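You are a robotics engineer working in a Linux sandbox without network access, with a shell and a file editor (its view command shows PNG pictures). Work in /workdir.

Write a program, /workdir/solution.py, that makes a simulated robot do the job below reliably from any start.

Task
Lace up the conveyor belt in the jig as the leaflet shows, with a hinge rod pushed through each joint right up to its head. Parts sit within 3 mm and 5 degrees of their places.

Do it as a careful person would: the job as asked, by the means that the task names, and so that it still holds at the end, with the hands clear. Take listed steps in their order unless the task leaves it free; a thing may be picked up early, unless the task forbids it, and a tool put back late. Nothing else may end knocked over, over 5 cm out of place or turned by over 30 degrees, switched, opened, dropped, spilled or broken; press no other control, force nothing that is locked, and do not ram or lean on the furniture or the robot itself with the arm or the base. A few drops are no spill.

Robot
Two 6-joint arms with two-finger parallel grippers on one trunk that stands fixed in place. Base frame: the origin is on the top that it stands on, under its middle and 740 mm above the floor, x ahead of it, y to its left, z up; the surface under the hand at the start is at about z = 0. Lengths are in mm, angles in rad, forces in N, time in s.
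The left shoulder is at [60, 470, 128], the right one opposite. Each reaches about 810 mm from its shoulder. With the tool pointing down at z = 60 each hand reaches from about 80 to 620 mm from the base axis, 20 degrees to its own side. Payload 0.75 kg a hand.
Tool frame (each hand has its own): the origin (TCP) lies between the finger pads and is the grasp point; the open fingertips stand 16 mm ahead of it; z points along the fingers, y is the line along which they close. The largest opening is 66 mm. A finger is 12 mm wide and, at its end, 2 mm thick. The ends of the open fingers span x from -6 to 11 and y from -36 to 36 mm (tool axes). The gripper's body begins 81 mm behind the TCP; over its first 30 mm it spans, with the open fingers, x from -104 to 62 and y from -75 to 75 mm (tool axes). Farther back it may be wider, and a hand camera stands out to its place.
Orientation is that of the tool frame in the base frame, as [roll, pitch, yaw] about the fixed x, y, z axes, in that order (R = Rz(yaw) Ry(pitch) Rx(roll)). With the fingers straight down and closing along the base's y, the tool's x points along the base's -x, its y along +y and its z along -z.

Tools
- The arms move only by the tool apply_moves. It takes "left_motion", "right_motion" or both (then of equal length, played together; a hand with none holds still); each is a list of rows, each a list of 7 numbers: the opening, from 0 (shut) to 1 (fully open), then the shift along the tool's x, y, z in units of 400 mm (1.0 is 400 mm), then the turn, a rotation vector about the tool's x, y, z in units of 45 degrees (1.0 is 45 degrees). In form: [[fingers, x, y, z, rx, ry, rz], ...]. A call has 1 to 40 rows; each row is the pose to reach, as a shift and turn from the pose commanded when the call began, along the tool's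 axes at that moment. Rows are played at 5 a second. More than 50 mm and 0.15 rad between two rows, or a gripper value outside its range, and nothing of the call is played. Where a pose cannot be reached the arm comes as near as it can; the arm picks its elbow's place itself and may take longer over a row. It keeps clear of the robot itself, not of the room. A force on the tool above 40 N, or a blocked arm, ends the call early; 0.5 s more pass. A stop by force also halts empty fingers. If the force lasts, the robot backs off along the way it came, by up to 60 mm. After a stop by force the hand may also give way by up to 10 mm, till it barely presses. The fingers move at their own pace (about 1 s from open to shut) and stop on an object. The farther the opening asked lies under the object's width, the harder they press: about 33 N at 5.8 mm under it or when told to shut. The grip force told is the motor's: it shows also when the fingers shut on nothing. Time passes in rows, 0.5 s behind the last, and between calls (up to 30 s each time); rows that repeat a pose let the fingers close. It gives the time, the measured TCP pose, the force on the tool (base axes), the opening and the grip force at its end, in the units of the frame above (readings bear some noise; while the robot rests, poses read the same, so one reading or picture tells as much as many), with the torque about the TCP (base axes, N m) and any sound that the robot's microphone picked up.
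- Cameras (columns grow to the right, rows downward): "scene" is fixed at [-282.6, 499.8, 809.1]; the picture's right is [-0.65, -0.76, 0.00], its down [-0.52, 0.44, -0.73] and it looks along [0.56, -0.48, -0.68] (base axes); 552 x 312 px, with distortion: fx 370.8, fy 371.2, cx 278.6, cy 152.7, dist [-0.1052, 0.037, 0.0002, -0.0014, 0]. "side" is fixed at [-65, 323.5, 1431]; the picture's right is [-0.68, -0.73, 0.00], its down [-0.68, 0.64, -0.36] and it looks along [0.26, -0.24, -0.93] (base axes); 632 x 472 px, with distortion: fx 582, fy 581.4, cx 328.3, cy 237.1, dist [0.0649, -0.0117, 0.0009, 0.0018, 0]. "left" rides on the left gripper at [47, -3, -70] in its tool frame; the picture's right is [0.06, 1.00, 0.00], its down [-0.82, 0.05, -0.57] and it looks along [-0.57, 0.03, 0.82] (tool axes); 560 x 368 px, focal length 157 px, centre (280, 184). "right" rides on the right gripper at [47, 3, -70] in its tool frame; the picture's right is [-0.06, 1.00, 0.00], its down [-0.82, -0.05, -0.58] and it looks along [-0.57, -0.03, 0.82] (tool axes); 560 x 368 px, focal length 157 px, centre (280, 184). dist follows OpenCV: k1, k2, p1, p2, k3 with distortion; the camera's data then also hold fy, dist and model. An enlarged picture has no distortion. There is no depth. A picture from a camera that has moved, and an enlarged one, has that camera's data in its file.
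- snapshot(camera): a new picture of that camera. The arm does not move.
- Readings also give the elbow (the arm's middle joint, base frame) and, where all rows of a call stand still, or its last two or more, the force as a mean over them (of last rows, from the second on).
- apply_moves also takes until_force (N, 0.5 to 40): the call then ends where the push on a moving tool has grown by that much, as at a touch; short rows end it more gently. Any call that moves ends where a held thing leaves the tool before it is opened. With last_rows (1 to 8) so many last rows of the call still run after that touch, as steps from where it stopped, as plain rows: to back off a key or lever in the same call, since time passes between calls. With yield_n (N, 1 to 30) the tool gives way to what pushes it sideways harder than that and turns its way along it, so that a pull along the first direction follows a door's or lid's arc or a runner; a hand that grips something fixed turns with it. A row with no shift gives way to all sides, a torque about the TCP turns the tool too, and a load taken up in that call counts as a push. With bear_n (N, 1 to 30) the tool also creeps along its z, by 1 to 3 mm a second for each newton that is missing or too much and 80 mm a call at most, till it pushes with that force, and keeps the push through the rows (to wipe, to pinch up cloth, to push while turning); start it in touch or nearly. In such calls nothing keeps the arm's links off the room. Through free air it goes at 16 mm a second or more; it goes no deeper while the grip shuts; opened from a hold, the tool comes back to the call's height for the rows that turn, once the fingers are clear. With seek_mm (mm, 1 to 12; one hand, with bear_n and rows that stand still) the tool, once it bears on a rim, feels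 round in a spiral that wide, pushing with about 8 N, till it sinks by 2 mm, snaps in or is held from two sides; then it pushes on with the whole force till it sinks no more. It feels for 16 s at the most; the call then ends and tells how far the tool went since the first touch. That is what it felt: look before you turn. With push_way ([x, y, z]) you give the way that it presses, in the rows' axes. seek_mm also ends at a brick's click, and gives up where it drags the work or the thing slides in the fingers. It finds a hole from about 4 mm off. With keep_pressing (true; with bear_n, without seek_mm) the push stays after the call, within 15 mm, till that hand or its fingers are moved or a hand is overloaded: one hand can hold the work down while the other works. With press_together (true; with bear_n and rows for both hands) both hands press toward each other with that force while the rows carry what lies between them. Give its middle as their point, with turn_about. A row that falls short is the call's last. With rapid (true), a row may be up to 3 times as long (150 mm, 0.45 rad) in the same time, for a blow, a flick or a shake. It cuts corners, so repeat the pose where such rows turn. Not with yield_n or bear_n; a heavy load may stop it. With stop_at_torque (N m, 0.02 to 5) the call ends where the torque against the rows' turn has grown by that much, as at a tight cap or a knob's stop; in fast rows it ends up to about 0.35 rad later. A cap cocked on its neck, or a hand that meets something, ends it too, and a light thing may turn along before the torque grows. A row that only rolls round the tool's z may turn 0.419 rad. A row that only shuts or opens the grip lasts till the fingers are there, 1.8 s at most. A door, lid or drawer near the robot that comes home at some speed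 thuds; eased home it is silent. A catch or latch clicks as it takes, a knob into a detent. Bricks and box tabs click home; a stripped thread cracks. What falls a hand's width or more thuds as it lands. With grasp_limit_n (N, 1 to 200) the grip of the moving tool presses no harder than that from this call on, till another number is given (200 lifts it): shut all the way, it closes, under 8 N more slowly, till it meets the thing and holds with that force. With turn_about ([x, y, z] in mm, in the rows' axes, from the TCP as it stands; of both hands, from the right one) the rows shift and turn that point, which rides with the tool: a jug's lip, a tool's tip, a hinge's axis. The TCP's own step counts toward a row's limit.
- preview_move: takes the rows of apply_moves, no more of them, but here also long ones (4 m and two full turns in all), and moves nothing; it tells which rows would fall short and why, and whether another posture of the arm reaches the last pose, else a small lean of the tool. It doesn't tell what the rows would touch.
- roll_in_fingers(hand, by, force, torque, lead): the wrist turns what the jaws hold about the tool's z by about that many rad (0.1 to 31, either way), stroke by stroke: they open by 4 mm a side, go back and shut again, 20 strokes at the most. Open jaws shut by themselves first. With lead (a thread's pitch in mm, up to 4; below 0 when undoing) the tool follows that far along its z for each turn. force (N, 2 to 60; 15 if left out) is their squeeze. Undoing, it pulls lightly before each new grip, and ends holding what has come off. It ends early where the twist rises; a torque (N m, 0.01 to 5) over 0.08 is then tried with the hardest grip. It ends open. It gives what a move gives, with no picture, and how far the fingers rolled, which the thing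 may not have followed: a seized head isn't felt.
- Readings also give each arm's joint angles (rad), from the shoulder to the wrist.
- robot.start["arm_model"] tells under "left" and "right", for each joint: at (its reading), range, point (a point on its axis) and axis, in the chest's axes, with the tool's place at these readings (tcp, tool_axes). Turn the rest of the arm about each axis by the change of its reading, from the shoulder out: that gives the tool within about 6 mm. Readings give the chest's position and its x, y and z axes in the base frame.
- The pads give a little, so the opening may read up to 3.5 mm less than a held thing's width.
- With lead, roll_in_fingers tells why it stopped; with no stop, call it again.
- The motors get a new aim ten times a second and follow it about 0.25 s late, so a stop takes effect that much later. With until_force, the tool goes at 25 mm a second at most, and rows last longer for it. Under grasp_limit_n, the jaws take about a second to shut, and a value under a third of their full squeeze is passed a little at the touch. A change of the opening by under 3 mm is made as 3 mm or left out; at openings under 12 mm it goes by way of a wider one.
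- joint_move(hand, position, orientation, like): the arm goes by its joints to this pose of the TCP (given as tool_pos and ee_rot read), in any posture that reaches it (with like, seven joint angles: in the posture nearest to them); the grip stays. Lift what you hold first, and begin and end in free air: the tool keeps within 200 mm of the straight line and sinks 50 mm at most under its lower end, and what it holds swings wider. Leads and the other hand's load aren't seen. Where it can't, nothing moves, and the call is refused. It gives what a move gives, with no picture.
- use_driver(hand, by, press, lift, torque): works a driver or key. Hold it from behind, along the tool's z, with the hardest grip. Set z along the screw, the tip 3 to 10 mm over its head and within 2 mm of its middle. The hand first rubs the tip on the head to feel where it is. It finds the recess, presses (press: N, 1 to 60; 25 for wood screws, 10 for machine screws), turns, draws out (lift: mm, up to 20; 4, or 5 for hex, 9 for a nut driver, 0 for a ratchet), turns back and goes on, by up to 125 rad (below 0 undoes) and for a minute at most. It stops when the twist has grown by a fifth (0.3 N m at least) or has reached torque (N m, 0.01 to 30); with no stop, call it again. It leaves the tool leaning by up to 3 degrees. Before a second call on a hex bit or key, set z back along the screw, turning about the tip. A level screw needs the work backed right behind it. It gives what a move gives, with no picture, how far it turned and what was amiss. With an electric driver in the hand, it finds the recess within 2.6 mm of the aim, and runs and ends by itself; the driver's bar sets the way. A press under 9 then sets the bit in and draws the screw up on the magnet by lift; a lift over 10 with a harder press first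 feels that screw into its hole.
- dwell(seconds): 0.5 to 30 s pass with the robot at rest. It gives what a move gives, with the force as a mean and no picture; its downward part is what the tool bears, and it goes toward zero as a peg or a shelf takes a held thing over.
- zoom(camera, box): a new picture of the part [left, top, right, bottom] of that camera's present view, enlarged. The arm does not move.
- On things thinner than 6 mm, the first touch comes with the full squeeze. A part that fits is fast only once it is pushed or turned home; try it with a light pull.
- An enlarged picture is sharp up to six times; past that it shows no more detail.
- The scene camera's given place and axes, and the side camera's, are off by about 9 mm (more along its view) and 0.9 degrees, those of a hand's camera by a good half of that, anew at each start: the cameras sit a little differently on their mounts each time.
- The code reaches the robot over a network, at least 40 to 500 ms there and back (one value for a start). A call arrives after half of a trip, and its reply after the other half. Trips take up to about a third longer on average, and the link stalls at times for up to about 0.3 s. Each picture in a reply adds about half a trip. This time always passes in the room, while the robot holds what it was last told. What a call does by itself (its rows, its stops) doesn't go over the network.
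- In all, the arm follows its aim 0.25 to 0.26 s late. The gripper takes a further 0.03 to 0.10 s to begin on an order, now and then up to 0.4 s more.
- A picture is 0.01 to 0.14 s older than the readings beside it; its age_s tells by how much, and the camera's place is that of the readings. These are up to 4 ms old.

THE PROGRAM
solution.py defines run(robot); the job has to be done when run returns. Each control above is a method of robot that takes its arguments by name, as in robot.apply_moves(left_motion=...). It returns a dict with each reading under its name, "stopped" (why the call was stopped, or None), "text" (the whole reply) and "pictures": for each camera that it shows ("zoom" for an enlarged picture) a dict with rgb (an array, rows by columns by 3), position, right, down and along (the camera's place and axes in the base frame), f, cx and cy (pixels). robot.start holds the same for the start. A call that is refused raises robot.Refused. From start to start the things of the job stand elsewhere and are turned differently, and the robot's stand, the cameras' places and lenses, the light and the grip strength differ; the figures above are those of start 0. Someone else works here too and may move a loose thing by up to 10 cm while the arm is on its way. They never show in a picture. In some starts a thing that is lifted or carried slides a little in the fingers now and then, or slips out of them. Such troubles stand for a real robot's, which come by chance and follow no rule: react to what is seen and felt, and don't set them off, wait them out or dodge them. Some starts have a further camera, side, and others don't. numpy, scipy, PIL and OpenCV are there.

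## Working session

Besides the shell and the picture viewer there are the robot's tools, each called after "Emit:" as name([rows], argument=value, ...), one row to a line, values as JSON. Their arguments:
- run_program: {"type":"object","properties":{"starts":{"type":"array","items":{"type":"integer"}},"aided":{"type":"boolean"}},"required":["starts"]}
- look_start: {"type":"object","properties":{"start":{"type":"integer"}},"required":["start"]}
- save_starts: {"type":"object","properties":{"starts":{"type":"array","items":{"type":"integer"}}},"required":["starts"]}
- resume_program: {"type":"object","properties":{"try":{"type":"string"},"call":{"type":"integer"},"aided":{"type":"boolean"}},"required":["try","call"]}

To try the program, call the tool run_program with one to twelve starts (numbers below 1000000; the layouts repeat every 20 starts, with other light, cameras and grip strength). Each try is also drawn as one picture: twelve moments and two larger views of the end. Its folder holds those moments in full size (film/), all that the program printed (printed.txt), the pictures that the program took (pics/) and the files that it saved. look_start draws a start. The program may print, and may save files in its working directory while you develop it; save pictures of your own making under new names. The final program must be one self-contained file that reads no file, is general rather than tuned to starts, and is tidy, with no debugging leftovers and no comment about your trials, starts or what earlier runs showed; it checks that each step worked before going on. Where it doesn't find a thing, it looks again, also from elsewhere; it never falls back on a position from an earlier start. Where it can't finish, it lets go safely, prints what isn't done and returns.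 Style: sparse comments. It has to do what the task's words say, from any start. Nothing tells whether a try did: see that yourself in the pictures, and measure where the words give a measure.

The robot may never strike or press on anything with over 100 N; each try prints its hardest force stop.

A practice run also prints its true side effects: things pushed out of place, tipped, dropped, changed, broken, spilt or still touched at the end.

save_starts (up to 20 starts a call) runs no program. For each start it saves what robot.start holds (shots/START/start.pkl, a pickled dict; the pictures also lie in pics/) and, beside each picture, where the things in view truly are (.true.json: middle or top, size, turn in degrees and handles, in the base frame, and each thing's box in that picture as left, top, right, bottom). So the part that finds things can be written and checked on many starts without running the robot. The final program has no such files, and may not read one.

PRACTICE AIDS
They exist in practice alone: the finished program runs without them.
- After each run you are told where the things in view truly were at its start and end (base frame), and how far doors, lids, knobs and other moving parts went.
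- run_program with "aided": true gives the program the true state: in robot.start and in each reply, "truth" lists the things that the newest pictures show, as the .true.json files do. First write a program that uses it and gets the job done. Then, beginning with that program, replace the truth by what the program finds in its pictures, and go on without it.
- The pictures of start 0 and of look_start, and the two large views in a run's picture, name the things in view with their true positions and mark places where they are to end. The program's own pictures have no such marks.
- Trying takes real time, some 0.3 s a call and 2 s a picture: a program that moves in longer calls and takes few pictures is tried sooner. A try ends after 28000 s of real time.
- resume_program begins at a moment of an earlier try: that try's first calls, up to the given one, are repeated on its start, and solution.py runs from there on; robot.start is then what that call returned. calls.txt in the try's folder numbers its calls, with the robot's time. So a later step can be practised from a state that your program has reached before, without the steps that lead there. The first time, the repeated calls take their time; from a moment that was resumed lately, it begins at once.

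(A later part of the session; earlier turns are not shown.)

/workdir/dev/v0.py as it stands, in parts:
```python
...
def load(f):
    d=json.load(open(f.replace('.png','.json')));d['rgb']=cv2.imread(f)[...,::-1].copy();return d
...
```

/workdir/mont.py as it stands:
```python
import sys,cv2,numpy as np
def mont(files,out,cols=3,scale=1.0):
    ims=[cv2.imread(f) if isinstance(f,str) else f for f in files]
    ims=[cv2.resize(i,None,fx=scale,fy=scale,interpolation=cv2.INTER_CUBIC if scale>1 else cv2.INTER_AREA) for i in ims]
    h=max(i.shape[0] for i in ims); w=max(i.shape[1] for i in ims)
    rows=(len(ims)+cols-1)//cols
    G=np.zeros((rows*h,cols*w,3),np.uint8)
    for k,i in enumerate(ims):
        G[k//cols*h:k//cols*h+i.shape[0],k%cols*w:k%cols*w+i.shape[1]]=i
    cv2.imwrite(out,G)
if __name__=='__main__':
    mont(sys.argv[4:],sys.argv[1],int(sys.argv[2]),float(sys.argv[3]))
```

Emit:
run_program(starts=[3,4,5,6,7,8])

```text
start 3: the program ran to its end; ended at 565 s after 327 calls; force stops 6, the hardest at 46 N; side effects: none; picture: runs/016_start3/film.png
truly, at the start (base frame, mm): flight module middle [350.0, 436.0, 26.0], turned -27.0 degrees; hinge rod middle [219.0, -227.0, 25.0], turned 11.0 degrees; flat belt module middle [176.0, -65.0, 8.0], turned 179.0 degrees; hinge rod middle [255.0, -219.0, 25.0], turned -169.0 degrees; flat belt module middle [319.0, 283.0, 8.0], turned -68.0 degrees; hinge rod middle [289.0, -213.0, 25.0], turned -169.0 degrees; flight module middle [508.0, 324.0, 26.0], turned -173.0 degrees; hinge rod middle [324.0, -206.0, 25.0], turned -169.0 degrees; flat belt module middle [41.0, 224.0, 8.0], turned -173.0 degrees; hinge rod middle [358.0, -199.0, 25.0], turned -169.0 degrees; rod rack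 middle [289.0, -213.0, 13.0], turned -79.0 degrees; probe chart middle [534.0, -805.0, 133.0], turned -90.0 degrees; family tray lid middle [255.0, 845.0, 14.0], turned 0.0 degrees
truly, at the end (base frame, mm): flight module middle [318.0, 55.0, 54.0], turned -90.0 degrees; hinge rod middle [218.0, -227.0, 25.0], turned 11.0 degrees; flat belt module middle [176.0, -65.0, 8.0], turned 179.0 degrees; hinge rod middle [254.0, -220.0, 25.0], turned -169.0 degrees; flat belt module middle [280.0, 54.0, 36.0], turned -90.0 degrees; hinge rod middle [298.0, 52.0, 35.0], turned -180.0 degrees; flight module middle [256.0, 183.0, 16.0], turned -1.0 degrees; hinge rod middle [336.0, 52.0, 36.0], turned -180.0 degrees; flat belt module middle [243.0, 54.0, 36.0], turned 90.0 degrees; hinge rod middle [354.0, -200.0, 27.0], turned -163.0 degrees; rod rack middle [288.0, -214.0, 13.0], turned -79.0 degrees
add_rod(1,): the rod did not go in
add_module(5,): the fingers did not close on the part
add_module(5,): the fingers did not close on the part
add_module(5,): the fingers did not close on the part
add_module(5,): the fingers did not close on the part
add_module(5,): the left arm was stopped
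add_module(5,): the left arm was stopped
add_module(5,): the left arm was stopped
add_module(5,): the left arm was stopped
add_module(5,): the left arm was stopped
leave(): the left arm was stopped
Not done: module 5, rod 3, rod 4, rod 5

start 4: the program ran to its end; ended at 609 s after 341 calls; force stops 0; side effects: none; picture: runs/016_start4/film.png
truly, at the start (base frame, mm): flight module middle [294.0, 396.0, 26.0], turned 5.0 degrees; hinge rod middle [326.0, -268.0, 25.0], turned -9.0 degrees; flat belt module middle [91.0, 56.0, 8.0], turned -87.0 degrees; hinge rod middle [362.0, -273.0, 25.0], turned 171.0 degrees; flat belt module middle [424.0, -126.0, 8.0], turned -8.0 degrees; hinge rod middle [397.0, -278.0, 25.0], turned 171.0 degrees; flight module middle [556.0, 315.0, 26.0], turned 177.0 degrees; hinge rod middle [432.0, -283.0, 25.0], turned 171.0 degrees; flat belt module middle [285.0, 256.0, 8.0], turned 167.0 degrees; hinge rod middle [466.0, -288.0, 25.0], turned 171.0 degrees; rod rack middle [396.0, -279.0, 13.0], turned -99.0 degrees; leaflet middle [636.0, -58.0, 133.0], turned -93.0 degrees
truly, at the end (base frame, mm): flight module middle [295.0, 395.0, 26.0], turned 6.0 degrees; hinge rod middle [325.0, -267.0, 25.0], turned -9.0 degrees; flat belt module middle [91.0, 56.0, 8.0], turned -87.0 degrees; hinge rod middle [361.0, -273.0, 25.0], turned 171.0 degrees; flat belt module middle [424.0, -126.0, 8.0], turned -8.0 degrees; hinge rod middle [396.0, -278.0, 25.0], turned 171.0 degrees; flight module middle [417.0, 4.0, 54.0], turned -90.0 degrees; hinge rod middle [436.0, 2.0, 36.0], turned 180.0 degrees; flat belt module middle [285.0, 252.0, 8.0], turned 169.0 degrees; hinge rod middle [465.0,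 -289.0, 25.0], turned 171.0 degrees; rod rack middle [395.0, -278.0, 13.0], turned -99.0 degrees
add_module(1,): the knuckles did not mesh
add_module(1,): the knuckles did not mesh
add_module(1,): the knuckles did not mesh
add_module(1,): the knuckles did not mesh
add_module(2,): the knuckles did not mesh
add_module(2,): the knuckles did not mesh
add_module(2,): the knuckles did not mesh
add_module(2,): the knuckles did not mesh
add_module(2,): the knuckles did not mesh
add_module(2,): the knuckles did not mesh
add_module(2,): the knuckles did not mesh
add_module(2,): the knuckles did not mesh
add_module(2,): the knuckles did not mesh
Not done: module 2, rod 2, module 3, module 4, module 5, rod 3, rod 4, rod 5

start 5: the program ran to its end; ended at 1126 s after 517 calls; force stops 0; side effects: none; picture: runs/016_start5/film.png
truly, at the start (base frame, mm): flight module middle [379.0, 362.0, 26.0], turned 3.0 degrees; hinge rod middle [288.0, -431.0, 25.0], turned 20.0 degrees; flat belt module middle [208.0, 236.0, 8.0], turned -81.0 degrees; hinge rod middle [322.0, -418.0, 25.0], turned -160.0 degrees; flat belt module middle [127.0, 51.0, 8.0], turned 83.0 degrees; hinge rod middle [355.0, -406.0, 25.0], turned -160.0 degrees; flight module middle [444.0, 225.0, 26.0], turned -88.0 degrees; hinge rod middle [388.0, -394.0, 25.0], turned -160.0 degrees; flat belt module middle [343.0, 165.0, 8.0], turned -73.0 degrees; hinge rod middle [421.0, -382.0, 25.0], turned -160.0 degrees; rod rack middle [355.0, -407.0, 13.0], turned -70.0 degrees; family tray lid middle [305.0, 795.0, 14.0], turned 0.0 degrees; probe chart middle [584.0, -855.0, 133.0], turned -90.0 degrees
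truly, at the end (base frame, mm): flight module middle [255.0, 5.0, 54.0], turned -90.0 degrees; hinge rod middle [287.0, -431.0, 25.0], turned 20.0 degrees; flat belt module middle [197.0, 215.0, 27.0], turned -80.0 degrees; hinge rod middle [321.0, -418.0, 25.0], turned -160.0 degrees; flat belt module middle [293.0, 6.0, 36.0], turned -90.0 degrees; hinge rod middle [354.0, -406.0, 25.0], turned -160.0 degrees; flight module middle [368.0, 6.0, 54.0], turned -90.0 degrees; hinge rod middle [349.0, 3.0, 35.0], turned 180.0 degrees; flat belt module middle [330.0, 6.0, 36.0], turned -90.0 degrees; hinge rod middle [386.0, 2.0, 36.0], turned 180.0 degrees; rod rack middle [353.0, -407.0, 13.0], turned -70.0 degrees; family tray lid middle [305.0, 795.0, 14.0], turned 0.0 degrees
add_module(1,): the left arm was stopped
add_module(2,): the left arm was stopped
add_module(5,): no flat module was found
add_module(5,): no flat module was found
add_module(5,): no flat module was found
add_module(5,): no flat module was found
add_module(5,): no flat module was found
add_module(5,): no flat module was found
add_module(5,): no flat module was found
add_module(5,): no flat module was found
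add_module(5,): no flat module was found
Not done: module 5, rod 3, rod 4, rod 5

start 6: the program ran to its end; ended at 577 s after 262 calls; force stops 0; side effects: none; picture: runs/016_start6/film.png
truly, at the start (base frame, mm): flight module middle [432.0, 466.0, 26.0], turned 121.0 degrees; hinge rod middle [281.0, -268.0, 25.0], turned 20.0 degrees; flat belt module middle [240.0, 263.0, 8.0], turned -89.0 degrees; hinge rod middle [315.0, -255.0, 25.0], turned -160.0 degrees; flat belt module middle [93.0, 167.0, 8.0], turned -95.0 degrees; hinge rod middle [348.0, -243.0, 25.0], turned -160.0 degrees; flight module middle [351.0, 224.0, 26.0], turned 107.0 degrees; hinge rod middle [381.0, -231.0, 25.0], turned -160.0 degrees; flat belt module middle [360.0, -76.0, 8.0], turned 173.0 degrees; hinge rod middle [414.0, -219.0, 25.0], turned -160.0 degrees; rod rack middle [347.0, -244.0, 13.0], turned -70.0 degrees; probe chart middle [634.0, -805.0, 133.0], turned -90.0 degrees
truly, at the end (base frame, mm): flight module middle [417.0, 55.0, 54.0], turned 90.0 degrees; hinge rod middle [279.0, -268.0, 25.0], turned 20.0 degrees; flat belt module middle [380.0, 54.0, 36.0], turned -90.0 degrees; hinge rod middle [314.0, -255.0, 25.0], turned -160.0 degrees; flat belt module middle [342.0, 54.0, 36.0], turned 90.0 degrees; hinge rod middle [346.0, -243.0, 25.0], turned -160.0 degrees; flight module middle [351.0, 224.0, 26.0], turned 107.0 degrees; hinge rod middle [399.0, 51.0, 35.0], turned 180.0 degrees; flat belt module middle [357.0, -74.0, 8.0], turned 175.0 degrees; hinge rod middle [436.0, 52.0, 36.0], turned 180.0 degrees; rod rack middle [346.0, -244.0, 13.0], turned -70.0 degrees
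add_module(3,): the module does not lie in its place
add_module(3,): the part is not in the hand as it was
add_module(3,): the part is not in the hand as it was
add_module(3,): the part is not in the hand as it was
add_module(3,): the part is not in the hand as it was
add_module(3,): the part is not in the hand as it was
add_module(3,): the part is not in the hand as it was
add_module(3,): the part is not in the hand as it was
add_module(3,): the part is not in the hand as it was
Not done: module 3, module 4, module 5, rod 3, rod 4, rod 5

start 7: the program ran to its end; ended at 721 s after 468 calls; force stops 0; side effects: none; picture: runs/016_start7/film.png
truly, at the start (base frame, mm): flight module middle [241.0, 410.0, 26.0], turned 130.0 degrees; hinge rod middle [197.0, -331.0, 25.0], turned -14.0 degrees; flat belt module middle [125.0, 100.0, 8.0], turned 29.0 degrees; hinge rod middle [232.0, -340.0, 25.0], turned 166.0 degrees; flat belt module middle [303.0, 224.0, 8.0], turned -73.0 degrees; hinge rod middle [266.0, -348.0, 25.0], turned 166.0 degrees; flight module middle [550.0, 275.0, 26.0], turned -115.0 degrees; hinge rod middle [300.0, -357.0, 25.0], turned 166.0 degrees; flat belt module middle [398.0, 175.0, 8.0], turned 90.0 degrees; hinge rod middle [334.0, -365.0, 25.0], turned 166.0 degrees; rod rack middle [265.0, -349.0, 13.0], turned -104.0 degrees
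truly, at the end (base frame, mm): flight module middle [417.0, 6.0, 54.0], turned -90.0 degrees; hinge rod middle [196.0, -331.0, 25.0], turned -14.0 degrees; flat belt module middle [265.0, 4.0, 36.0], turned -90.0 degrees; hinge rod middle [323.0, 3.0, 36.0], turned 180.0 degrees; flat belt module middle [380.0, 6.0, 36.0], turned -90.0 degrees; hinge rod middle [361.0, 3.0, 35.0], turned 180.0 degrees; flight module middle [313.0, 6.0, 61.0], turned -90.0 degrees; hinge rod middle [398.0, 3.0, 35.0], turned -180.0 degrees; flat belt module middle [342.0, 6.0, 36.0], turned 90.0 degrees; hinge rod middle [437.0, 2.0, 36.0], turned -180.0 degrees; rod rack middle [264.0, -349.0, 13.0], turned -104.0 degrees
add_module(1,): the knuckles did not mesh
add_module(1,): the knuckles did not mesh
add_module(1,): the knuckles did not mesh
add_module(2,): the knuckles did not mesh
add_module(4,): the knuckles did not mesh
add_module(4,): the knuckles did not mesh
add_rod(5,): the right arm was stopped
add_rod(5,): the right arm was stopped
add_rod(5,): the right arm was stopped
add_rod(5,): the right arm was stopped
add_rod(5,): the right arm was stopped
add_rod(5,): the right arm was stopped
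add_rod(5,): the right arm was stopped
add_rod(5,): the right arm was stopped
add_rod(5,): the right arm was stopped
Not done: rod 5

start 8: the program ran to its end; ended at 713 s after 356 calls; force stops 0; side effects: none; picture: runs/016_start8/film.png
truly, at the start (base frame, mm): flight module middle [91.0, 248.0, 26.0], turned 4.0 degrees; hinge rod middle [213.0, -327.0, 25.0], turned 15.0 degrees; flat belt module middle [103.0, 88.0, 8.0], turned -104.0 degrees; hinge rod middle [248.0, -318.0, 25.0], turned -165.0 degrees; flat belt module middle [315.0, 148.0, 8.0], turned 91.0 degrees; hinge rod middle [282.0, -309.0, 25.0], turned -165.0 degrees; flight module middle [449.0, 216.0, 26.0], turned 130.0 degrees; hinge rod middle [316.0, -300.0, 25.0], turned -165.0 degrees; flat belt module middle [310.0, 356.0, 8.0], turned -103.0 degrees; hinge rod middle [350.0, -291.0, 25.0], turned -165.0 degrees; rod rack middle [282.0, -310.0, 13.0], turned -75.0 degrees; leaflet middle [571.0, -104.0, 133.0], turned -95.0 degrees
truly, at the end (base frame, mm): flight module middle [367.0, -44.0, 54.0], turned -90.0 degrees; hinge rod middle [233.0, -47.0, 35.0], turned -1.0 degrees; flat belt module middle [214.0, -44.0, 36.0], turned 90.0 degrees; hinge rod middle [271.0, -47.0, 35.0], turned 179.0 degrees; flat belt module middle [329.0, -44.0, 36.0], turned 89.0 degrees; hinge rod middle [310.0, -47.0, 35.0], turned 180.0 degrees; flight module middle [252.0, -44.0, 54.0], turned 89.0 degrees; hinge rod middle [348.0, -47.0, 35.0], turned 180.0 degrees; flat belt module middle [290.0, -44.0, 36.0], turned 89.0 degrees; hinge rod middle [386.0, -48.0, 36.0], turned 180.0 degrees; rod rack middle [277.0, -311.0, 13.0], turned -76.0 degrees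; family tray lid middle [305.0, 745.0, 14.0], turned 0.0 degrees; leaflet middle [571.0, -104.0, 133.0], turned -95.0 degrees
The belt is laced.
```

```bash
cd /workdir && grep -v "^route" runs/016_start4/log.txt | grep -v "^hold" | sed -n '8,50p' | cut -c1-150; echo ......; grep "^slide\|SETB\|^seen" runs/016_start7/log.txt | head -40 | cut -c1-120
```

```text
  [8] call 18 l flight:0.92/205/s0.6 flat:0.97/79/s0.8
  [9] call 20 l flight:0.88/286/s0.7 flat:0.97/93/s1.0
pick err [ 1.  -0.7  0.9]
  [10] call 22 l flight:0.79/338/s1.7 flat:0.98/100/s1.5
width 17.4
  [11] call 25 l flat:0.96/53/s0.6
  [12] call 27 l end0:0.83/109/s0.4 flat:0.99/69/s0.6 flat:0.89/46/s1.1
hover [-29.3   1.2  18.8   0.5   0.5   0.4]
  [13] call 29 l flat:0.99/77/s1.2 flat:0.93/29/s0.5
  [14] call 32 l end0:0.79/94/s0.7 flat:0.98/62/s1.1 flat:0.93/25/s0.8
seen [-23.1   0.4   2.1  -0.1  -0.7  -0.2]
slide [-18.3  -0.9   2.3  -0.1  -0.1  -0.1]
slide -9 0.2 [-15.8  -3.3   1.9  -0.2   0.3  -0.1]
slide -9 2.5 [-16.   -3.6   1.1  -0.4   0.3  -0.4]
slide -9 -2 [-15.9  -4.6   1.5  -0.1   0.4  -0.4]
slide -9 3.5 [-15.9  -4.6   1.   -0.4   0.2  -0.6]
slide -9 -3 [-15.7  -5.5   1.4  -0.    0.3  -0.4]
SETBACK add_module (1,) the knuckles did not mesh
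  [15] call 42 l end0:0.88/82/s0.5 flat:0.98/52/s0.6 flat:0.97/47/s0.7 rod:1.00/19/s0.5
hover [-25.5  -1.5  30.4  -0.6  -0.1   0.4]
  [16] call 44 l end0:0.79/45/s0.5 flat:1.00/76/s0.8 flat:0.95/30/s0.5
  [17] call 47 l end0:0.76/91/s0.4 flat:0.95/61/s0.9 flat:0.98/26/s0.5
seen [-22.3  -1.    2.8   0.   -0.9  -0.3]
slide [-18.8  -1.1   2.6   0.   -0.    0.1]
slide -9 0.2 [-15.3  -3.8   2.2  -0.3   0.    0.1]
slide -9 2.5 [-15.5  -4.3   1.3  -0.6  -0.1  -0.2]
slide -9 -2 [-15.5  -4.5   1.5  -0.2   0.2  -0.1]
slide -9 3.5 [-16.   -4.3   1.2  -0.6  -0.1  -0.7]
slide -9 -3 [-15.4  -5.6   1.3  -0.2   0.2  -0.3]
SETBACK add_module (1,) the knuckles did not mesh
  [18] call 57 l end0:0.89/77/s0.5 flat:0.94/54/s0.8 flat:0.96/45/s0.7 rod:0.99/21/s0.5
hover [-25.2  -2.7  33.2  -0.4  -0.3   0.3]
  [19] call 59 l flat:0.92/65/s0.8 flat:0.94/38/s0.5
  [20] call 62 l end0:0.72/88/s0.5 end0*:0.72/89/s0.5 flat:0.98/58/s0.7 flat:0.99/30/s0.8
seen [-22.8  -0.4   2.4   0.2  -0.8   0. ]
slide [-18.9  -0.5   1.8  -0.1   0.1  -0.1]
slide -9 0.2 [-15.5  -2.8   1.7  -0.3   0.3  -0.1]
slide -9 2.5 [-15.7  -3.    0.5  -0.6   0.1  -0.3]
slide -9 -2 [-15.6  -3.8   1.1   0.    0.2  -0.2]
slide -9 3.5 [-15.8  -3.5   0.5  -0.6  -0.1  -0.5]
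slide -9 -3 [-15.5  -4.9   1.2   0.1   0.3  -0.2]
SETBACK add_module (1,) the knuckles did not mesh
  [21] call 72 l flat:0.93/41/s0.6
......
seen [-22.5  -0.4   2.    0.    0.4  -0.3]
slide [-18.6  -0.6   2.   -0.   -0.4   0.1]
slide -9 0.2 [-16.6  -3.5   1.3  -0.3   0.5  -0.2]
slide -9 2.5 [-16.8  -3.6   1.   -0.4   0.5  -0.4]
slide -9 -2 [-16.4  -4.4   1.2   0.1   0.8  -0.2]
slide -9 3.5 [-16.9  -3.9   0.5  -0.6   0.3  -0.6]
slide -9 -3 [-16.5  -5.3   1.    0.    0.7  -0.2]
SETBACK add_module (1,) the knuckles did not mesh
seen [-23.6  -0.8   2.4   0.3   0.1  -0.3]
slide [-16.7  -1.6   2.9  -0.5  -0.3  -0.1]
slide -9 0.2 [-16.1  -2.1   1.8  -0.2   0.2   0.1]
slide -9 2.5 [-16.1  -2.2   0.2  -0.3   0.2  -0. ]
slide -9 -2 [-16.2  -3.3   1.    0.2   0.6  -0.1]
slide -9 3.5 [-16.5  -3.    0.1  -0.3   0.3  -0.5]
slide -9 -3 [-16.3  -3.6   0.5  -0.1   0.5  -0.3]
SETBACK add_module (1,) the knuckles did not mesh
seen [-26.   -1.4   2.2   0.3  -0.   -0.4]
slide [-20.5  -1.7   1.7  -0.2   0.1  -0.4]
slide -9 0.2 [-16.5  -3.9   1.2   0.    0.4  -0.3]
slide -9 2.5 [-16.7  -3.7   0.5  -0.6   0.1  -0.4]
slide -9 -2 [-16.7  -4.2   1.   -0.3   0.3  -0.2]
slide -9 3.5 [-16.9  -4.1   0.7  -0.4   0.4  -0.3]
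slide -9 -3 [-16.5  -4.6   1.    0.    0.7  -0.1]
SETBACK add_module (1,) the knuckles did not mesh
seen [-22.4   1.5   1.1   0.1   0.3  -0.2]
slide [-17.9   0.4   0.3   0.3   0.3   0.2]
slide -9 0.2 [-7.7  0.8  0.2 -0.1 -0.   0.2]
slide 3 0 [ 0.3  0.8 -0.3  0.1  0.2  0. ]
seen [-24.1  -0.8   1.9   0.2   0.   -0.4]
slide [-18.4  -1.1   1.3  -0.2  -0.1  -0.2]
slide -9 0.2 [-16.3  -2.3   1.4  -0.2   0.4  -0.2]
slide -9 2.5 [-16.4  -2.4   1.2  -0.2   0.4  -0.3]
slide -9 -2 [-16.4  -4.1   0.9  -0.2   0.7  -0.2]
slide -9 3.5 [-16.8  -4.    0.4  -0.6   0.5  -0.7]
slide -9 -3 [-16.6  -5.4   0.6   0.1   0.8  -0.1]
SETBACK add_module (2,) the knuckles did not mesh
seen [-22.    0.5   2.2   0.2   0.1   0.1]
slide [-18.6   0.2   1.3   0.1   0.1   0.1]
slide -9 0.2 [-9.9  0.8  0.1 -0.   0.   0.2]
slide 3 0 [ 0.1 -0.1  0.1 -0.2  0.1  0. ]
```

```bash
cd /workdir && grep -v "^hold\|^in \|^run\|^push" runs/016_start5/log.txt | grep -B6 -A9 "STOP" | cut -c1-330 | head -60; grep -n "grip left\|grip right\|^map" runs/016_start5/log.txt | cut -c1-300
```

```text
route [5.5]
  [10] call 21 l flight:0.96/180/s0.9 flight:0.99/54/s0.9 flat:0.95/38/s0.7
  [11] call 23 l flight:0.96/243/s1.0 flight:1.00/47/s0.8 flat:0.95/47/s0.5
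pick err [-0.2 -0.9 -0.3]
  [12] call 25 l flight:0.90/270/s1.0 flight:1.00/40/s0.9 flat:1.00/32/s0.5
width 17.8
STOP 27 stopped in row 3 (left hand): the held thing left the tool; the commanded pose is now the measured one time_s: 58.8
left_tool_pos: [376.2, 338.2, 34.4]
left_ee_rot: [3.116, -0.33, 1.581]
left_ft_force: [-1.8, 0.8, -0.7]
left_moment: [-0.02, -0.13, 0.0]
left_grip_width: 0.0
left_grasp_force: 24.4
left_joint angles: [0.562, 0.243, 0.0, 1.979, -0.326, 1.103, -0.829]
left_elbow: [170.1, 401.1, 405.0]
rig
--
  [31] call 98 l flat:0.98/229/s0.6
pick err [0.3 0.3 0.1]
  [32] call 100 l flat:0.99/260/s0.4
width 17.5
  [33] call 103 l
route [4.6]
STOP 104 stopped in row 6 (left hand): the held thing left the tool; the commanded pose is now the measured one time_s: 192.0
left_tool_pos: [222.1, 165.0, 76.7]
left_ee_rot: [-3.098, -0.316, 0.046]
left_ft_force: [-0.9, 1.3, 0.1]
left_moment: [-0.08, -0.03, -0.07]
left_grip_width: 0.0
left_grasp_force: 24.1
left_joint angles: [1.264, 0.059, 0.0, 2.065, -0.377, 1.011, -1.625]
left_elbow: [83.0, 396.9, 424.1]

16:map rod[ 314. -505.  110.]0 rod[ 348. -492.  110.]0 rod[ 381. -480.  110.]0 rod[ 446. -456.  110.]0 end[407.  -1.  -1.]0 flat[131.  49. 172.]-200 rod[ 413. -468.  110.]0 flight[385. 357.  92.]118 flat[213. 232.   8.]-3 flat[347. 160.  16.]-32 flight[448. 219.   2.]123
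17:grip left [385.3 356.9  92.2] [-27.9   9.5  18.7 180.  -15.   -0. ] room 18 slack 74
35:grip left [448.2 218.4   1.6] [-27.9   9.5  18.7 180.  -15.   -0. ] room 19 slack 73
98:grip left [211.6 232.5   8. ] [-27.9   9.5  18.7 180.  -15.   -0. ] room 24 slack 88
120:grip left [346.6 160.9  16.2] [-27.9  47.5  18.7 180.  -15.   -0. ] room 23 slack 100
186:grip left [129.8  48.5 172.1] [-26.4  47.5  19.4 180.   -9.   -0. ] room 6 slack 90
215:grip left [384.5 356.1  91.8] [-27.9   9.5  18.7 180.  -15.   -0. ] room 21 slack 109
```

```bash
cd /workdir && grep -n "grip left\|grip right\|^map\|SETB\|STOP\|^placed\|^width" runs/016_start3/log.txt | cut -c1-260
```

```text
25:map flat[173. -64.  88.]-611 end[354.  54.  -1.]0 rod[ 334. -283.  101.]0 rod[ 230. -303.  101.]0 rod[ 266. -296.  101.]0 rod[ 300. -289.  101.]0 flight[353. 436.  62.]100 flat[320. 283.  21.]-110 flight[511. 322.  97.]13 flat[ 40. 227.  96.]-134
26:grip left [353.  436.   62.4] [-27.9   9.5  18.7 180.  -15.   -0. ] room 25 slack 95
32:width 17.8
49:placed True [ 0.6 -1.   0.1 -0.1 -0.   0.2]
56:width 4.9
80:SETBACK add_rod (1,) the rod did not go in
114:grip left [320.4 280.9  21.1] [-27.9   9.5  18.7 180.  -15.   -0. ] room 25 slack 83
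121:width 17.6
138:placed True [ 0.9 -0.9  0.1 -0.1 -0.1  0.1]
145:width 4.9
180:grip left [ 40.8 225.   95.9] [-26.4   9.5  19.4 180.   -9.   -0. ] room 21 slack 134
187:width 17.6
204:placed True [ 0.2 -0.6  0.1  0.1 -0.1  0.6]
205:grip left [511.  318.8 -83.4] [-26.4  47.5  19.4 180.   -9.   -0. ] room -8 slack 82
211:width 17.8
231:placed True [ 1.  -1.7  0.1  0.1 -0.2  0.3]
232:grip left [173.5 -66.8 -91.7] [-30.2  47.5  17.4 180.  -24.   -0. ] room -23 slack 58
238:width 0.0
239:SETBACK add_module (5,) the fingers did not close on the part
240:grip left [173.4 -66.8 -91.7] [-30.2  47.5  17.4 180.  -24.   -0. ] room -23 slack 58
246:width 8.4
247:SETBACK add_module (5,) the fingers did not close on the part
248:grip left [173.4 -66.8 -91.7] [-30.2  47.5  17.4 180.  -24.   -0. ] room -23 slack 58
254:width 0.0
255:SETBACK add_module (5,) the fingers did not close on the part
256:grip left [173.4 -66.9 -91.7] [-30.2  47.5  17.4 180.  -24.   -0. ] room -23 slack 58
262:width 0.0
263:SETBACK add_module (5,) the fingers did not close on the part
264:grip left [173.4 -66.9 -91.7] [-30.2  47.5  17.4 180.  -24.   -0. ] room -23 slack 58
268:STOP 287 stopped in row 7 (left hand): the force on the tool passed its limit at 40 N (the readings are from after the stop); the commanded pose is now the measured one time_s: 507.4
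278:SETBACK add_module (5,) the left arm was stopped
279:grip left [173.4 -66.9 -91.8] [-30.2  47.5  17.4 180.  -24.   -0. ] room -23 slack 58
285:STOP 296 stopped in row 1 (left hand): the force on the tool passed its limit at 45 N (the readings are from after the stop); the commanded pose is now the measured one time_s: 518.9
294:SETBACK add_module (5,) the left arm was stopped
295:grip left [173.4 -66.9 -91.8] [-30.2  47.5  17.4 180.  -24.   -0. ] room -23 slack 58
299:STOP 304 stopped in row 7 (left hand): the force on the tool passed its limit at 42 N (the readings are from after the stop); the commanded pose is now the measured one time_s: 529.1
309:SETBACK add_module (5,) the left arm was stopped
310:grip left [173.4 -66.9 -91.8] [-30.2  47.5  17.4 180.  -24.   -0. ] room -23 slack 57
316:STOP 313 stopped in row 1 (left hand): the force on the tool passed its limit at 46 N (the readings are from after the stop); the commanded pose is now the measured one time_s: 540.2
326:SETBACK add_module (5,) the left arm was stopped
327:grip left [173.4 -66.9 -91.7] [-30.2  47.5  17.4 180.  -24.   -0. ] room -23 slack 57
331:STOP 321 stopped in row 5 (left hand): the force on the tool passed its limit at 40 N (the readings are from after the stop); the commanded pose is now the measured one time_s: 550.6
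341:SETBACK add_module (5,) the left arm was stopped
343:STOP 324 stopped in row 10 (left hand): the force on the tool passed its limit at 40 N (the readings are from after the stop); the commanded pose is now the measured one time_s: 556.8
353:SETBACK leave () the left arm was stopped
```

```bash
cd /workdir && sed -n '205,278p' runs/016_start3/log.txt | cut -c1-140 | grep -v "^left_\|^right_\|^rig"; ls runs/016_start3/film
```

```text
grip left [511.  318.8 -83.4] [-26.4  47.5  19.4 180.   -9.   -0. ] room -8 slack 82
route [-8.5 -2.5  0.3]
  [61] call 217 l flight:0.96/223/s0.9
  [62] call 219 l flight:0.90/280/s0.7
pick err [ 1.1 -0.9  0.5]
  [63] call 221 l flight:0.89/318/s1.3
width 17.8
hold 0.87 n 312 [ 0.  -0.4 -0.1 -0.1 -0.2  0.1] w 17.8 tip 
  [64] call 224 l
route [-3.5  2.9]
hold 0.79 n 277 [-0.3  0.  -0.8 -0.1  1.8 -0. ] w 17.8 tip 
  [65] call 228 l flat3:0.90/115/s0.8 flat:0.98/36/s2.1
hover [-27.3  -0.9  26.1  -0.1   1.9   0.7]
hold 0.79 n 274 [-0.   0.   0.1 -0.   0.1 -0. ] w 17.8 tip 
  [66] call 230 l flat3:0.93/84/s0.9 flat:0.86/14/s0.9
hold 0.76 n 263 [-0.   0.1  0.1  0.1  0.1  0. ] w 17.8 tip 
  [67] call 233 l flat3:0.81/113/s0.7 flat:1.00/22/s0.7
seen [-21.6  -0.1   3.2  -0.    0.1   0.3]
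slide [-19.9  -0.8   1.7   0.   -0.   -0.7]
slide -9 0.2 [-15.4  -2.5   0.4  -0.3   0.3  -0.4]
slide -9 2.5 [-15.4  -1.3   0.2  -0.3   0.2  -0.7]
slide -9 -2 [-15.3  -2.6  -0.2   0.1   0.3  -0.4]
slide -9 3.5 [-8.1  2.7 -0.8  0.1  0.2  0.1]
slide 3 0 [ 1.1  0.5 -1.   0.4  0.1 -0.2]
route [5.6]
  [68] call 243 l flight4:0.92/70/s0.7 flat3:1.00/11/s0.7 flat2:1.00/17/s0.8 flat:0.96/76/s0.5 rod:0.94/44/s1.5 rod:1.00/55/s0.5
placed True [ 1.  -1.7  0.1  0.1 -0.2  0.3]
grip left [173.5 -66.8 -91.7] [-30.2  47.5  17.4 180.  -24.   -0. ] room -23 slack 58
route [-14.4 -13.1 -12.6 -12.6 -10.9 -11.7 -11.7  -7.    4.1]
  [69] call 247 l flat:0.99/174/s1.2 flight4:0.96/24/s1.1 flat3:1.00/13/s0.1 rod:0.92/10/s0.5
  [70] call 249 l flat:0.93/227/s0.9 flight4:1.00/13/s1.1 flat3:0.75/11/s0.4 flat3*:0.75/11/s0.4
pick err [ 0.8 -4.  19.8]
  [71] call 251 l flat:0.96/218/s0.9 flight4:1.00/8/s0.9 flat3:0.78/11/s0.4
width 0.0
SETBACK add_module (5,) the fingers did not close on the part
grip left [173.4 -66.8 -91.7] [-30.2  47.5  17.4 180.  -24.   -0. ] room -23 slack 58
route [1.2]
  [72] call 257 l flat:0.99/192/s0.6 flight4:0.42/8/s5.0 flight4*:0.42/8/s4.9 flat3:1.00/12/s1.7
  [73] call 259 l flat:0.96/223/s0.6 flight4:0.38/5/s3.4 flight4*:0.12/2/s5.4 flat3:0.74/11/s1.3 flat3*:0.74/11/s1.3
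pick err [ 0.2 -7.4 15.1]
  [74] call 261 l flat:0.97/207/s0.7 flat3:0.86/13/s0.9
width 8.4
SETBACK add_module (5,) the fingers did not close on the part
grip left [173.4 -66.8 -91.7] [-30.2  47.5  17.4 180.  -24.   -0. ] room -23 slack 58
route [1.3]
  [75] call 266 l flat:0.98/203/s0.5 flight4:0.18/3/s2.3 flight4*:0.14/2/s2.0 flat3:1.00/13/s1.7
  [76] call 268 l flat:1.00/194/s0.6 flight4:0.22/4/s1.4 flight4*:0.14/2/s1.0 flat3:1.00/15/s1.4
pick err [ -0.3 -12.6  30.4]
  [77] call 270 l flat:0.99/164/s0.6 flight4:0.41/7/s2.5 flight4*:0.44/8/s2.5 flat3:0.73/11/s0.9 flat3*:0.73/11/s0.9
width 0.0
SETBACK add_module (5,) the fingers did not close on the part
grip left [173.4 -66.9 -91.7] [-30.2  47.5  17.4 180.  -24.   -0. ] room -23 slack 58
route [1.3]
  [78] call 275 l flat:0.97/190/s0.6 flat3:0.92/10/s0.2
  [79] call 277 l flat:0.97/163/s0.6 flat3:1.00/13/s0.8
pick err [ -5.5 -14.   19.2]
  [80] call 279 l flat:0.98/179/s0.4 flight4:0.40/7/s5.8 flight4*:0.31/6/s4.5 flat3:0.92/14/s0.4
width 0.0
SETBACK add_module (5,) the fingers did not close on the part
grip left [173.4 -66.9 -91.7] [-30.2  47.5  17.4 180.  -24.   -0. ] room -23 slack 58
route [1.4]
  [81] call 284 l flat:0.99/188/s0.5 flat3:1.00/14/s0.1
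  [82] call 286 l flat:1.00/165/s0.4 flat3:0.94/14/s0.3
STOP 287 stopped in row 7 (left hand): the force on the tool passed its limit at 40 N (the readings are from after the stop); the commanded 
SETBACK add_module (5,) the left arm was stopped
00_0s.png
01_33s.png
02_69s.png
03_95s.png
04_123s.png
05_160s.png
06_200s.png
07_251s.png
08_311s.png
09_387s.png
10_482s.png
11_565s.png
```

View /workdir/runs/016_start3/film.png

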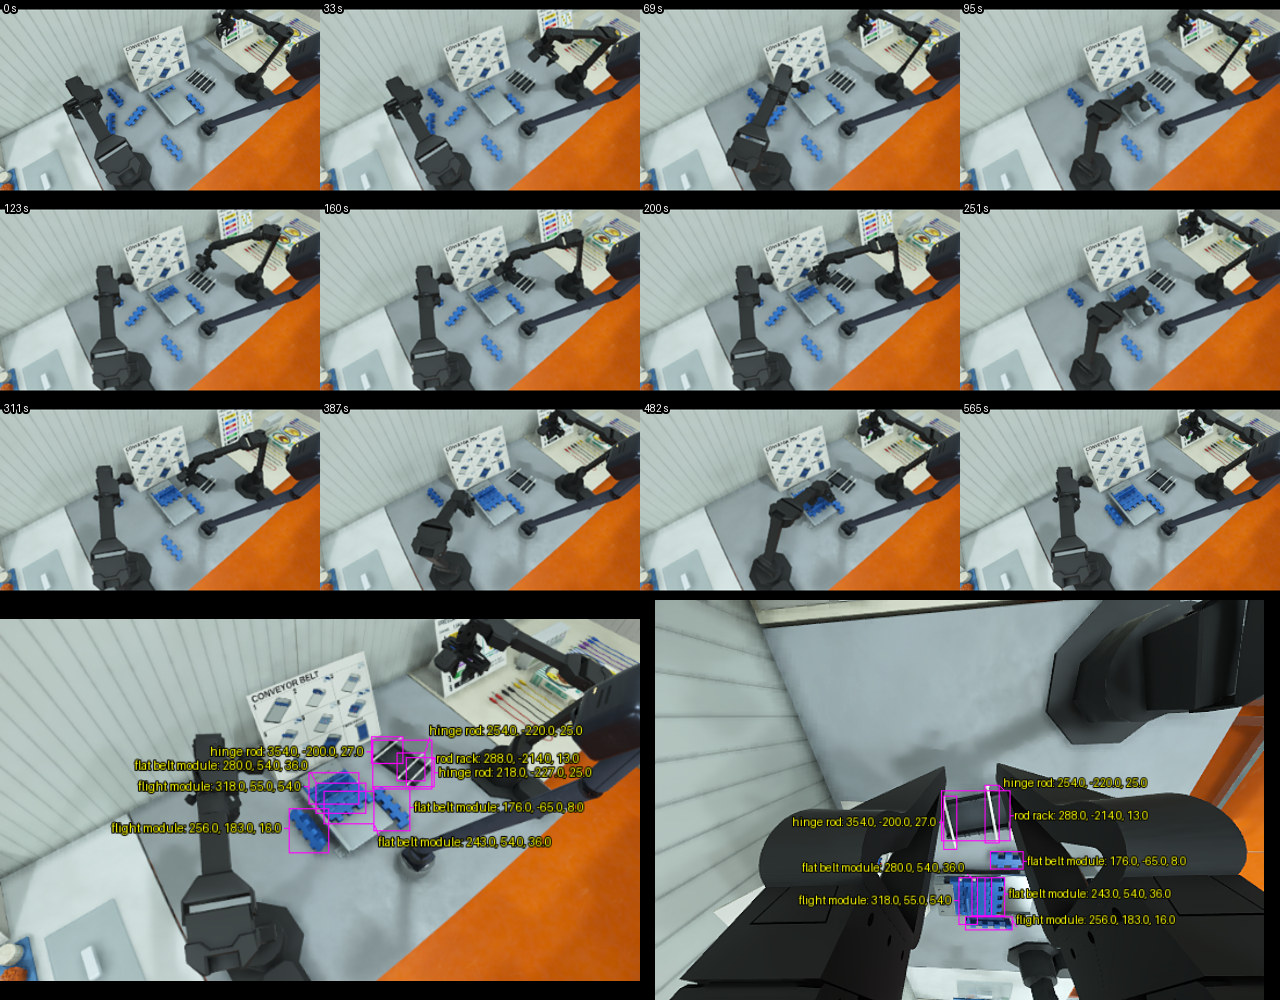

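```bash
cd /workdir && grep -v "^route" runs/016_start6/log.txt | grep -B16 -A22 "does not lie" | cut -c1-170; echo ....; grep -v "^route\|^left_\|^right_\|^rig" runs/016_start7/log.txt | grep -m1 -B42 -A8 "STOP" | cut -c1-200
```

```text
hold 0.77 n 247 [-0.1  0.  -0.  -0.2  0.1 -0. ] w 17.6 tip 
  [47] call 159 l flat2:0.98/137/s0.8 flat:1.00/113/s0.9 flight:0.99/57/s1.0
hover [-29.   -1.8  25.4   0.3   0.1   0.5]
hold 0.87 n 279 [ 0.2  0.4  0.3  1.1 -0.8  0.5] w 17.6 tip 
  [48] call 161 l flat2:0.90/122/s0.6 flat:1.00/108/s1.3 flight:0.98/55/s0.8
hold 0.87 n 288 [ 0.6  0.2  1.5 -0.8 -3.3  0.8] w 17.6 tip 
  [49] call 164 l flat2:0.83/113/s0.4 flat:0.99/103/s1.4 flight:0.97/42/s0.3
seen [-25.9  -2.5   1.8  -0.6  -2.9   0.2]
slide [-20.6  -2.5   1.5  -0.2  -0.   -0.1]
slide -9 0.2 [-13.4  -2.3   0.9  -0.5   0.1  -0.5]
slide 3 0 [-0.2 -2.2  1.  -0.3 -0.1 -0.4]
  [50] call 171 l flat3:0.98/74/s2.4 flat2:0.74/38/s2.1 flat2*:0.82/36/s2.2 flight1:1.00/14/s1.7 flat:0.98/152/s4.6 flight:0.99/151/s2.9 rod:0.91/48/s2.1 rod:0.91/51/s1.6
placed True [-4.5  0.6 -0.1  0.1  0.1 -3.3]
  [51] call 175 l flat3:0.95/79/s8.2 flat3*:0.95/79/s8.2 flat2:0.41/18/s0.8 flat2*:0.42/18/s0.7 flight1:1.00/10/s0.2 flat:0.99/153/s1.1 flight:0.99/149/s1.4 rod:0.93/48/s
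placed False [-4.5  0.5 -0.1  0.1  0.1 -3.3]
  [52] call 176 l flat2:0.17/18/s1.3 flat2*:0.17/18/s1.2 flight1:1.00/11/s0.5 flat:0.99/160/s1.2 flight:0.99/150/s1.2 rod:0.93/49/s1.0 rod:0.87/49/s1.2 flat*:0.93/75/s0.3
SETBACK add_module (3,) the module does not lie in its place
grip right [364.3 -78.6  82.9] [-30.2   9.5  17.4 180.  -24.   -0. ] room 20 slack 30
  [53] call 181 r flat:0.88/152/s1.0 rod:0.91/89/s0.5 rod:0.82/66/s0.5 rod*:0.84/129/s0.4 rod*:0.20/28/s0.2
  [54] call 183 r flat:0.86/216/s0.8 rod:0.57/30/s1.9 rod:0.93/75/s0.5 rod*:0.18/34/s0.1
pick err [ 1.  -0.2  0.6]
  [55] call 185 r flat:0.89/289/s1.2 rod:0.84/46/s0.5 rod*:0.19/39/s0.3 rod*:0.13/11/s0.3
width 17.6
hold 0.89 n 285 [ 0.6 -0.8  0.2  0.  -0.4  0. ] w 17.6 tip 
  [56] call 188 r rod:0.92/63/s0.3
hold 0.50 n 161 [-0.1  0.  -0.3 -0.1  0.8 -0.1] w 17.6 tip 
SETBACK add_module (3,) the part is not in the hand as it was
hold 0.48 n 154 [-0.1  0.  -0.2 -0.1  0.6 -0.1] w 17.6 tip 
SETBACK add_module (3,) the part is not in the hand as it was
  [59] call 200 r rod:0.55/62/s3.0 rod*:0.41/49/s4.9 rod:0.98/83/s0.6
grip right [364.7 -78.7  83. ] [-30.2   9.5  17.4 180.  -24.   -0. ] room 20 slack 30
  [60] call 206 r rod:0.81/122/s3.0 flat:0.92/153/s3.1 rod:0.90/90/s1.7 rod:0.91/79/s1.4 flat*:0.13/3/s0.1 rod*:0.21/28/s0.4 rod*:0.13/6/s0.3
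  [61] call 208 r flat:0.86/214/s1.3 rod:0.64/43/s1.8 rod*:0.68/37/s1.9 rod:0.94/75/s1.0 rod*:0.15/27/s0.4
pick err [0.9 0.6 0.6]
  [62] call 210 r flat:0.87/280/s0.9 rod:0.85/44/s1.0 rod*:0.14/30/s1.8 rod*:0.20/19/s0.1
width 17.6
hold 0.89 n 293 [ 1.3  1.3 -0.   0.  -0.3 -0. ] w 17.6 tip 
  [63] call 213 r rod:0.92/59/s0.7
hold 0.48 n 154 [-0.1 -0.  -0.2 -0.1  0.8 -0.1] w 17.6 tip 
....
push 3 [ 0.5 -0.8 -0.3] [-6.0, -7.2, -0.7]
push -5 [ 2.  -3.9 -1.3] [-6.8, -10.1, -0.3]
  [98] call 383 r flat3:0.75/11/s1.0 flat2:1.00/9/s0.5 flight4:1.00/15/s0.3 flat5:1.00/24/s0.9 end0:1.00/11/s0.8
head 1.00 n 13 [ 0.4 -0.2 -0. ]
gap -0.4331518666111194 False
  [99] call 385 r rod:0.93/71/s0.5 rod:1.00/34/s2.5 flat5:1.00/10/s0.8 flight4:0.97/11/s1.0
  [100] call 387 r rod:0.95/77/s0.5 rod:1.00/27/s3.3 flat5:1.00/9/s1.2 flight4:0.94/13/s1.3 flight1:1.00/13/s1.3
rod pick err [ 0.3 -0.1  0.6]
  [101] call 390 r rod:1.00/83/s0.6 rod:0.86/29/s2.3 flat5:1.00/8/s0.6 flight4:1.00/17/s0.8 flight1:1.00/14/s0.7
width 4.5
  [102] call 394 r flight4:0.23/8/s3.5 flight4*:0.31/7/s3.0 flat3:1.00/14/s0.3 flat5:0.92/49/s1.7 end0:1.00/11/s0.9
hold 1.00 n 68 [ 0.2  0.   0.6 -0.  -0.4 -0.1] w 4.5 tip [1 1 1 1 1 1]
  [103] call 396 r
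tip [-8.7 -4.9 26.7 -0.5 -0.8 -0.6]
  [104] call 398 r
mouth 1.19 1.75 -0.25
bore [-29.9  -1.    4.4  -0.1   0.1  -0.2]
run [-22.2  -0.    1.6   0.3   0.1  -0.1]
run [-16.4   1.3   0.6   0.1  -0.1   0.3]
run [-8.7 -0.4 -0.9 -0.   0.1 -0.2]
hold 1.00 n 68 [ 0.   0.  -0.  -0.  -0.  -0.2] w 4.5 tip [1 1 1 1 1 1]
  [105] call 402 r
mouth 1.10 -0.5 0.0
aimed [-8.6 -0.3 -0.9  0.   0.1 -0.3]
in 8 0 0 [ 7.1 -0.2 -0.1 -0.1 -0.1  0.1] [-5.0, -4.4, 0.6]
in 24 0 0 [23.9  0.2  0.1 -0.2 -0.1  0.2] [-5.2, -5.8, 0.0]
in 43 0 0 [42.1  0.5  0.1 -0.2  0.   0.1] [-4.5, -5.1, 0.1]
in 62 0 0 [61.7 -0.1 -0.6 -0.3  0.   0.2] [-4.2, -6.4, -1.1]
in 81 0 0 [80.1 -0.2 -0.8 -0.2  0.1  0.2] [-4.9, -6.0, 0.1]
in 100 0 0 [96.  -0.8 -1.9 -0.2  0.4  0.1] [-4.5, -9.0, 1.5]
in 117 0 0 [112.3  -1.   -1.7   0.4   0.5   0.1] [-6.1, -11.5, 3.3]
  [106] call 414 r flight4:0.74/14/s4.4 flight4*:0.62/14/s3.8 flat3:1.00/10/s0.4 flat5:0.97/57/s0.9
head 0.58 n 10 [-39.5  -2.3   0. ]
gap 39.53524975570912 True
push 53 [-1.3 -0.8 -1. ] [-4.2, -6.2, 0.6]
push 45 [0.4 0.2 0.5] [-4.2, -6.0, 0.5]
push 3 [-0.2 -0.6  0.2] [-4.3, -7.2, 0.5]
push -5 [ 0.9 -5.  -0.6] [-6.4, -11.8, 1.3]
  [107] call 422 r flight4:0.41/6/s2.2 flight4*:0.46/7/s2.5 flat3:1.00/10/s0.7 flat5:0.97/57/s0.5
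head 0.99 n 13 [-0.5 -1.6  0. ]
gap 0.4969658424924255 False
  [108] call 424 r rod:1.00/79/s0.6 flat5:1.00/10/s1.1 flight4:0.51/6/s5.5 flight4*:0.49/6/s5.5
STOP 425 None time_s: 669.4
SETBACK add_rod (5,) the right arm was stopped
  [109] call 429 r rod:0.86/67/s1.6 flat5:1.00/11/s0.9
STOP 430 None time_s: 675.2
SETBACK add_rod (5,) the right arm was stopped
  [110] call 434 r rod:0.93/73/s1.4 flat5:1.00/11/s1.0 flight4:0.05/1/s2.1
STOP 435 None time_s: 681.2
SETBACK add_rod (5,) the right arm was stopped
  [111] call 439 r rod:0.85/64/s0.6 flat5:1.00/11/s0.4
```

```bash
cd /workdir && export OPENBLAS_NUM_THREADS=1 && python - <<'E'
import pickle,sys,cv2,glob
sys.path.insert(0,'.')
from mont import mont
R,L=pickle.load(open('runs/016_start7/rec.pkl','rb'))
t=R[425][2]['text'];print(t[t.index('chest axes'):]); print(R[425][2]['right_tool_pos'],R[425][2]['right_joint angles'],R[425][2]['right_elbow'])
R,L=pickle.load(open('runs/016_start6/rec.pkl','rb'))
im=[list(R[i][2]['pictures'].values())[0]['rgb'][...,::-1].copy() for i in range(189,195) if R[i][0]=='snapshot']
d='runs/016_start6/';e='runs/016_start7/'
mont([d+'v048.jpg',d+'v049.jpg',d+'v050.jpg',d+'v051.jpg',im[0],e+'v098.jpg',e+'v102.jpg',e+'v105.jpg',e+'v107.jpg'],'pics/m1.png',3,1.1)
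E
grep "^placed\|^slide\|^seen\|SETB" runs/016_start7/log.txt | sed -n '50,90p' | cut -c1-100
```

```text
chest axes: [[1.0, 0.0, 0.0], [0.0, 1.0, 0.0], [0.0, 0.0, 1.0]]
[184.0, -390.6, 75.0] [0.379, -0.702, 0.0, 2.698, 0.162, 1.052, -0.953] [-78.0, -524.9, 396.0]
slide -9 0.2 [-16.2  -1.7   1.1  -0.2   0.2  -0.3]
slide -9 2.5 [-16.3  -1.9   0.7  -0.3   0.3  -0.4]
slide -9 -2 [-15.9  -2.8   0.8  -0.3   0.4  -0.2]
slide -9 3.5 [-16.6  -1.8   0.4  -0.6   0.3  -0.6]
slide -9 -3 [-16.   -3.6   0.5  -0.2   0.5  -0.2]
SETBACK add_module (4,) the knuckles did not mesh
seen [-23.1   0.7   1.7   0.2  -0.1  -0.2]
slide [-18.7  -0.1   1.6   0.1  -0.1  -0.2]
slide -9 0.2 [-16.7  -3.    1.1  -0.2   0.1  -0.5]
slide -9 2.5 [-16.9  -3.1   0.8  -0.5   0.4  -0.8]
slide -9 -2 [-16.8  -4.3   0.7  -0.3   0.4  -0.6]
slide -9 3.5 [-16.9  -1.8   0.7  -0.5   0.5  -0.7]
slide -9 -3 [-16.3  -4.2   0.8  -0.2   0.3  -0.2]
SETBACK add_module (4,) the knuckles did not mesh
seen [-22.7  -0.3   2.8   0.1  -0.   -0.2]
slide [-19.4  -0.1   1.1  -0.1   0.1  -0. ]
slide -9 0.2 [-8.2  0.6  0.6 -0.1  0.1  0.1]
slide 3 0 [ 0.4  0.7  0.7 -0.1  0.1  0.1]
placed True [ 1.4 -2.1  0.4 -0.2  0.3  0.2]
seen [-22.6  -0.1   1.4   0.4   0.1  -0.2]
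slide [-19.   -0.7   1.6   0.1  -0.1  -0.2]
slide -9 0.2 [-13.3   0.2  -0.6  -0.1   0.2   0. ]
slide 3 0 [-0.4  0.3 -0.4  0.2  0.1  0.1]
placed True [ 2.1 -2.9  0.7 -0.4  0.3  0.3]
SETBACK add_rod (5,) the right arm was stopped
SETBACK add_rod (5,) the right arm was stopped
SETBACK add_rod (5,) the right arm was stopped
SETBACK add_rod (5,) the right arm was stopped
SETBACK add_rod (5,) the right arm was stopped
SETBACK add_rod (5,) the right arm was stopped
SETBACK add_rod (5,) the right arm was stopped
SETBACK add_rod (5,) the right arm was stopped
SETBACK add_rod (5,) the right arm was stopped
```

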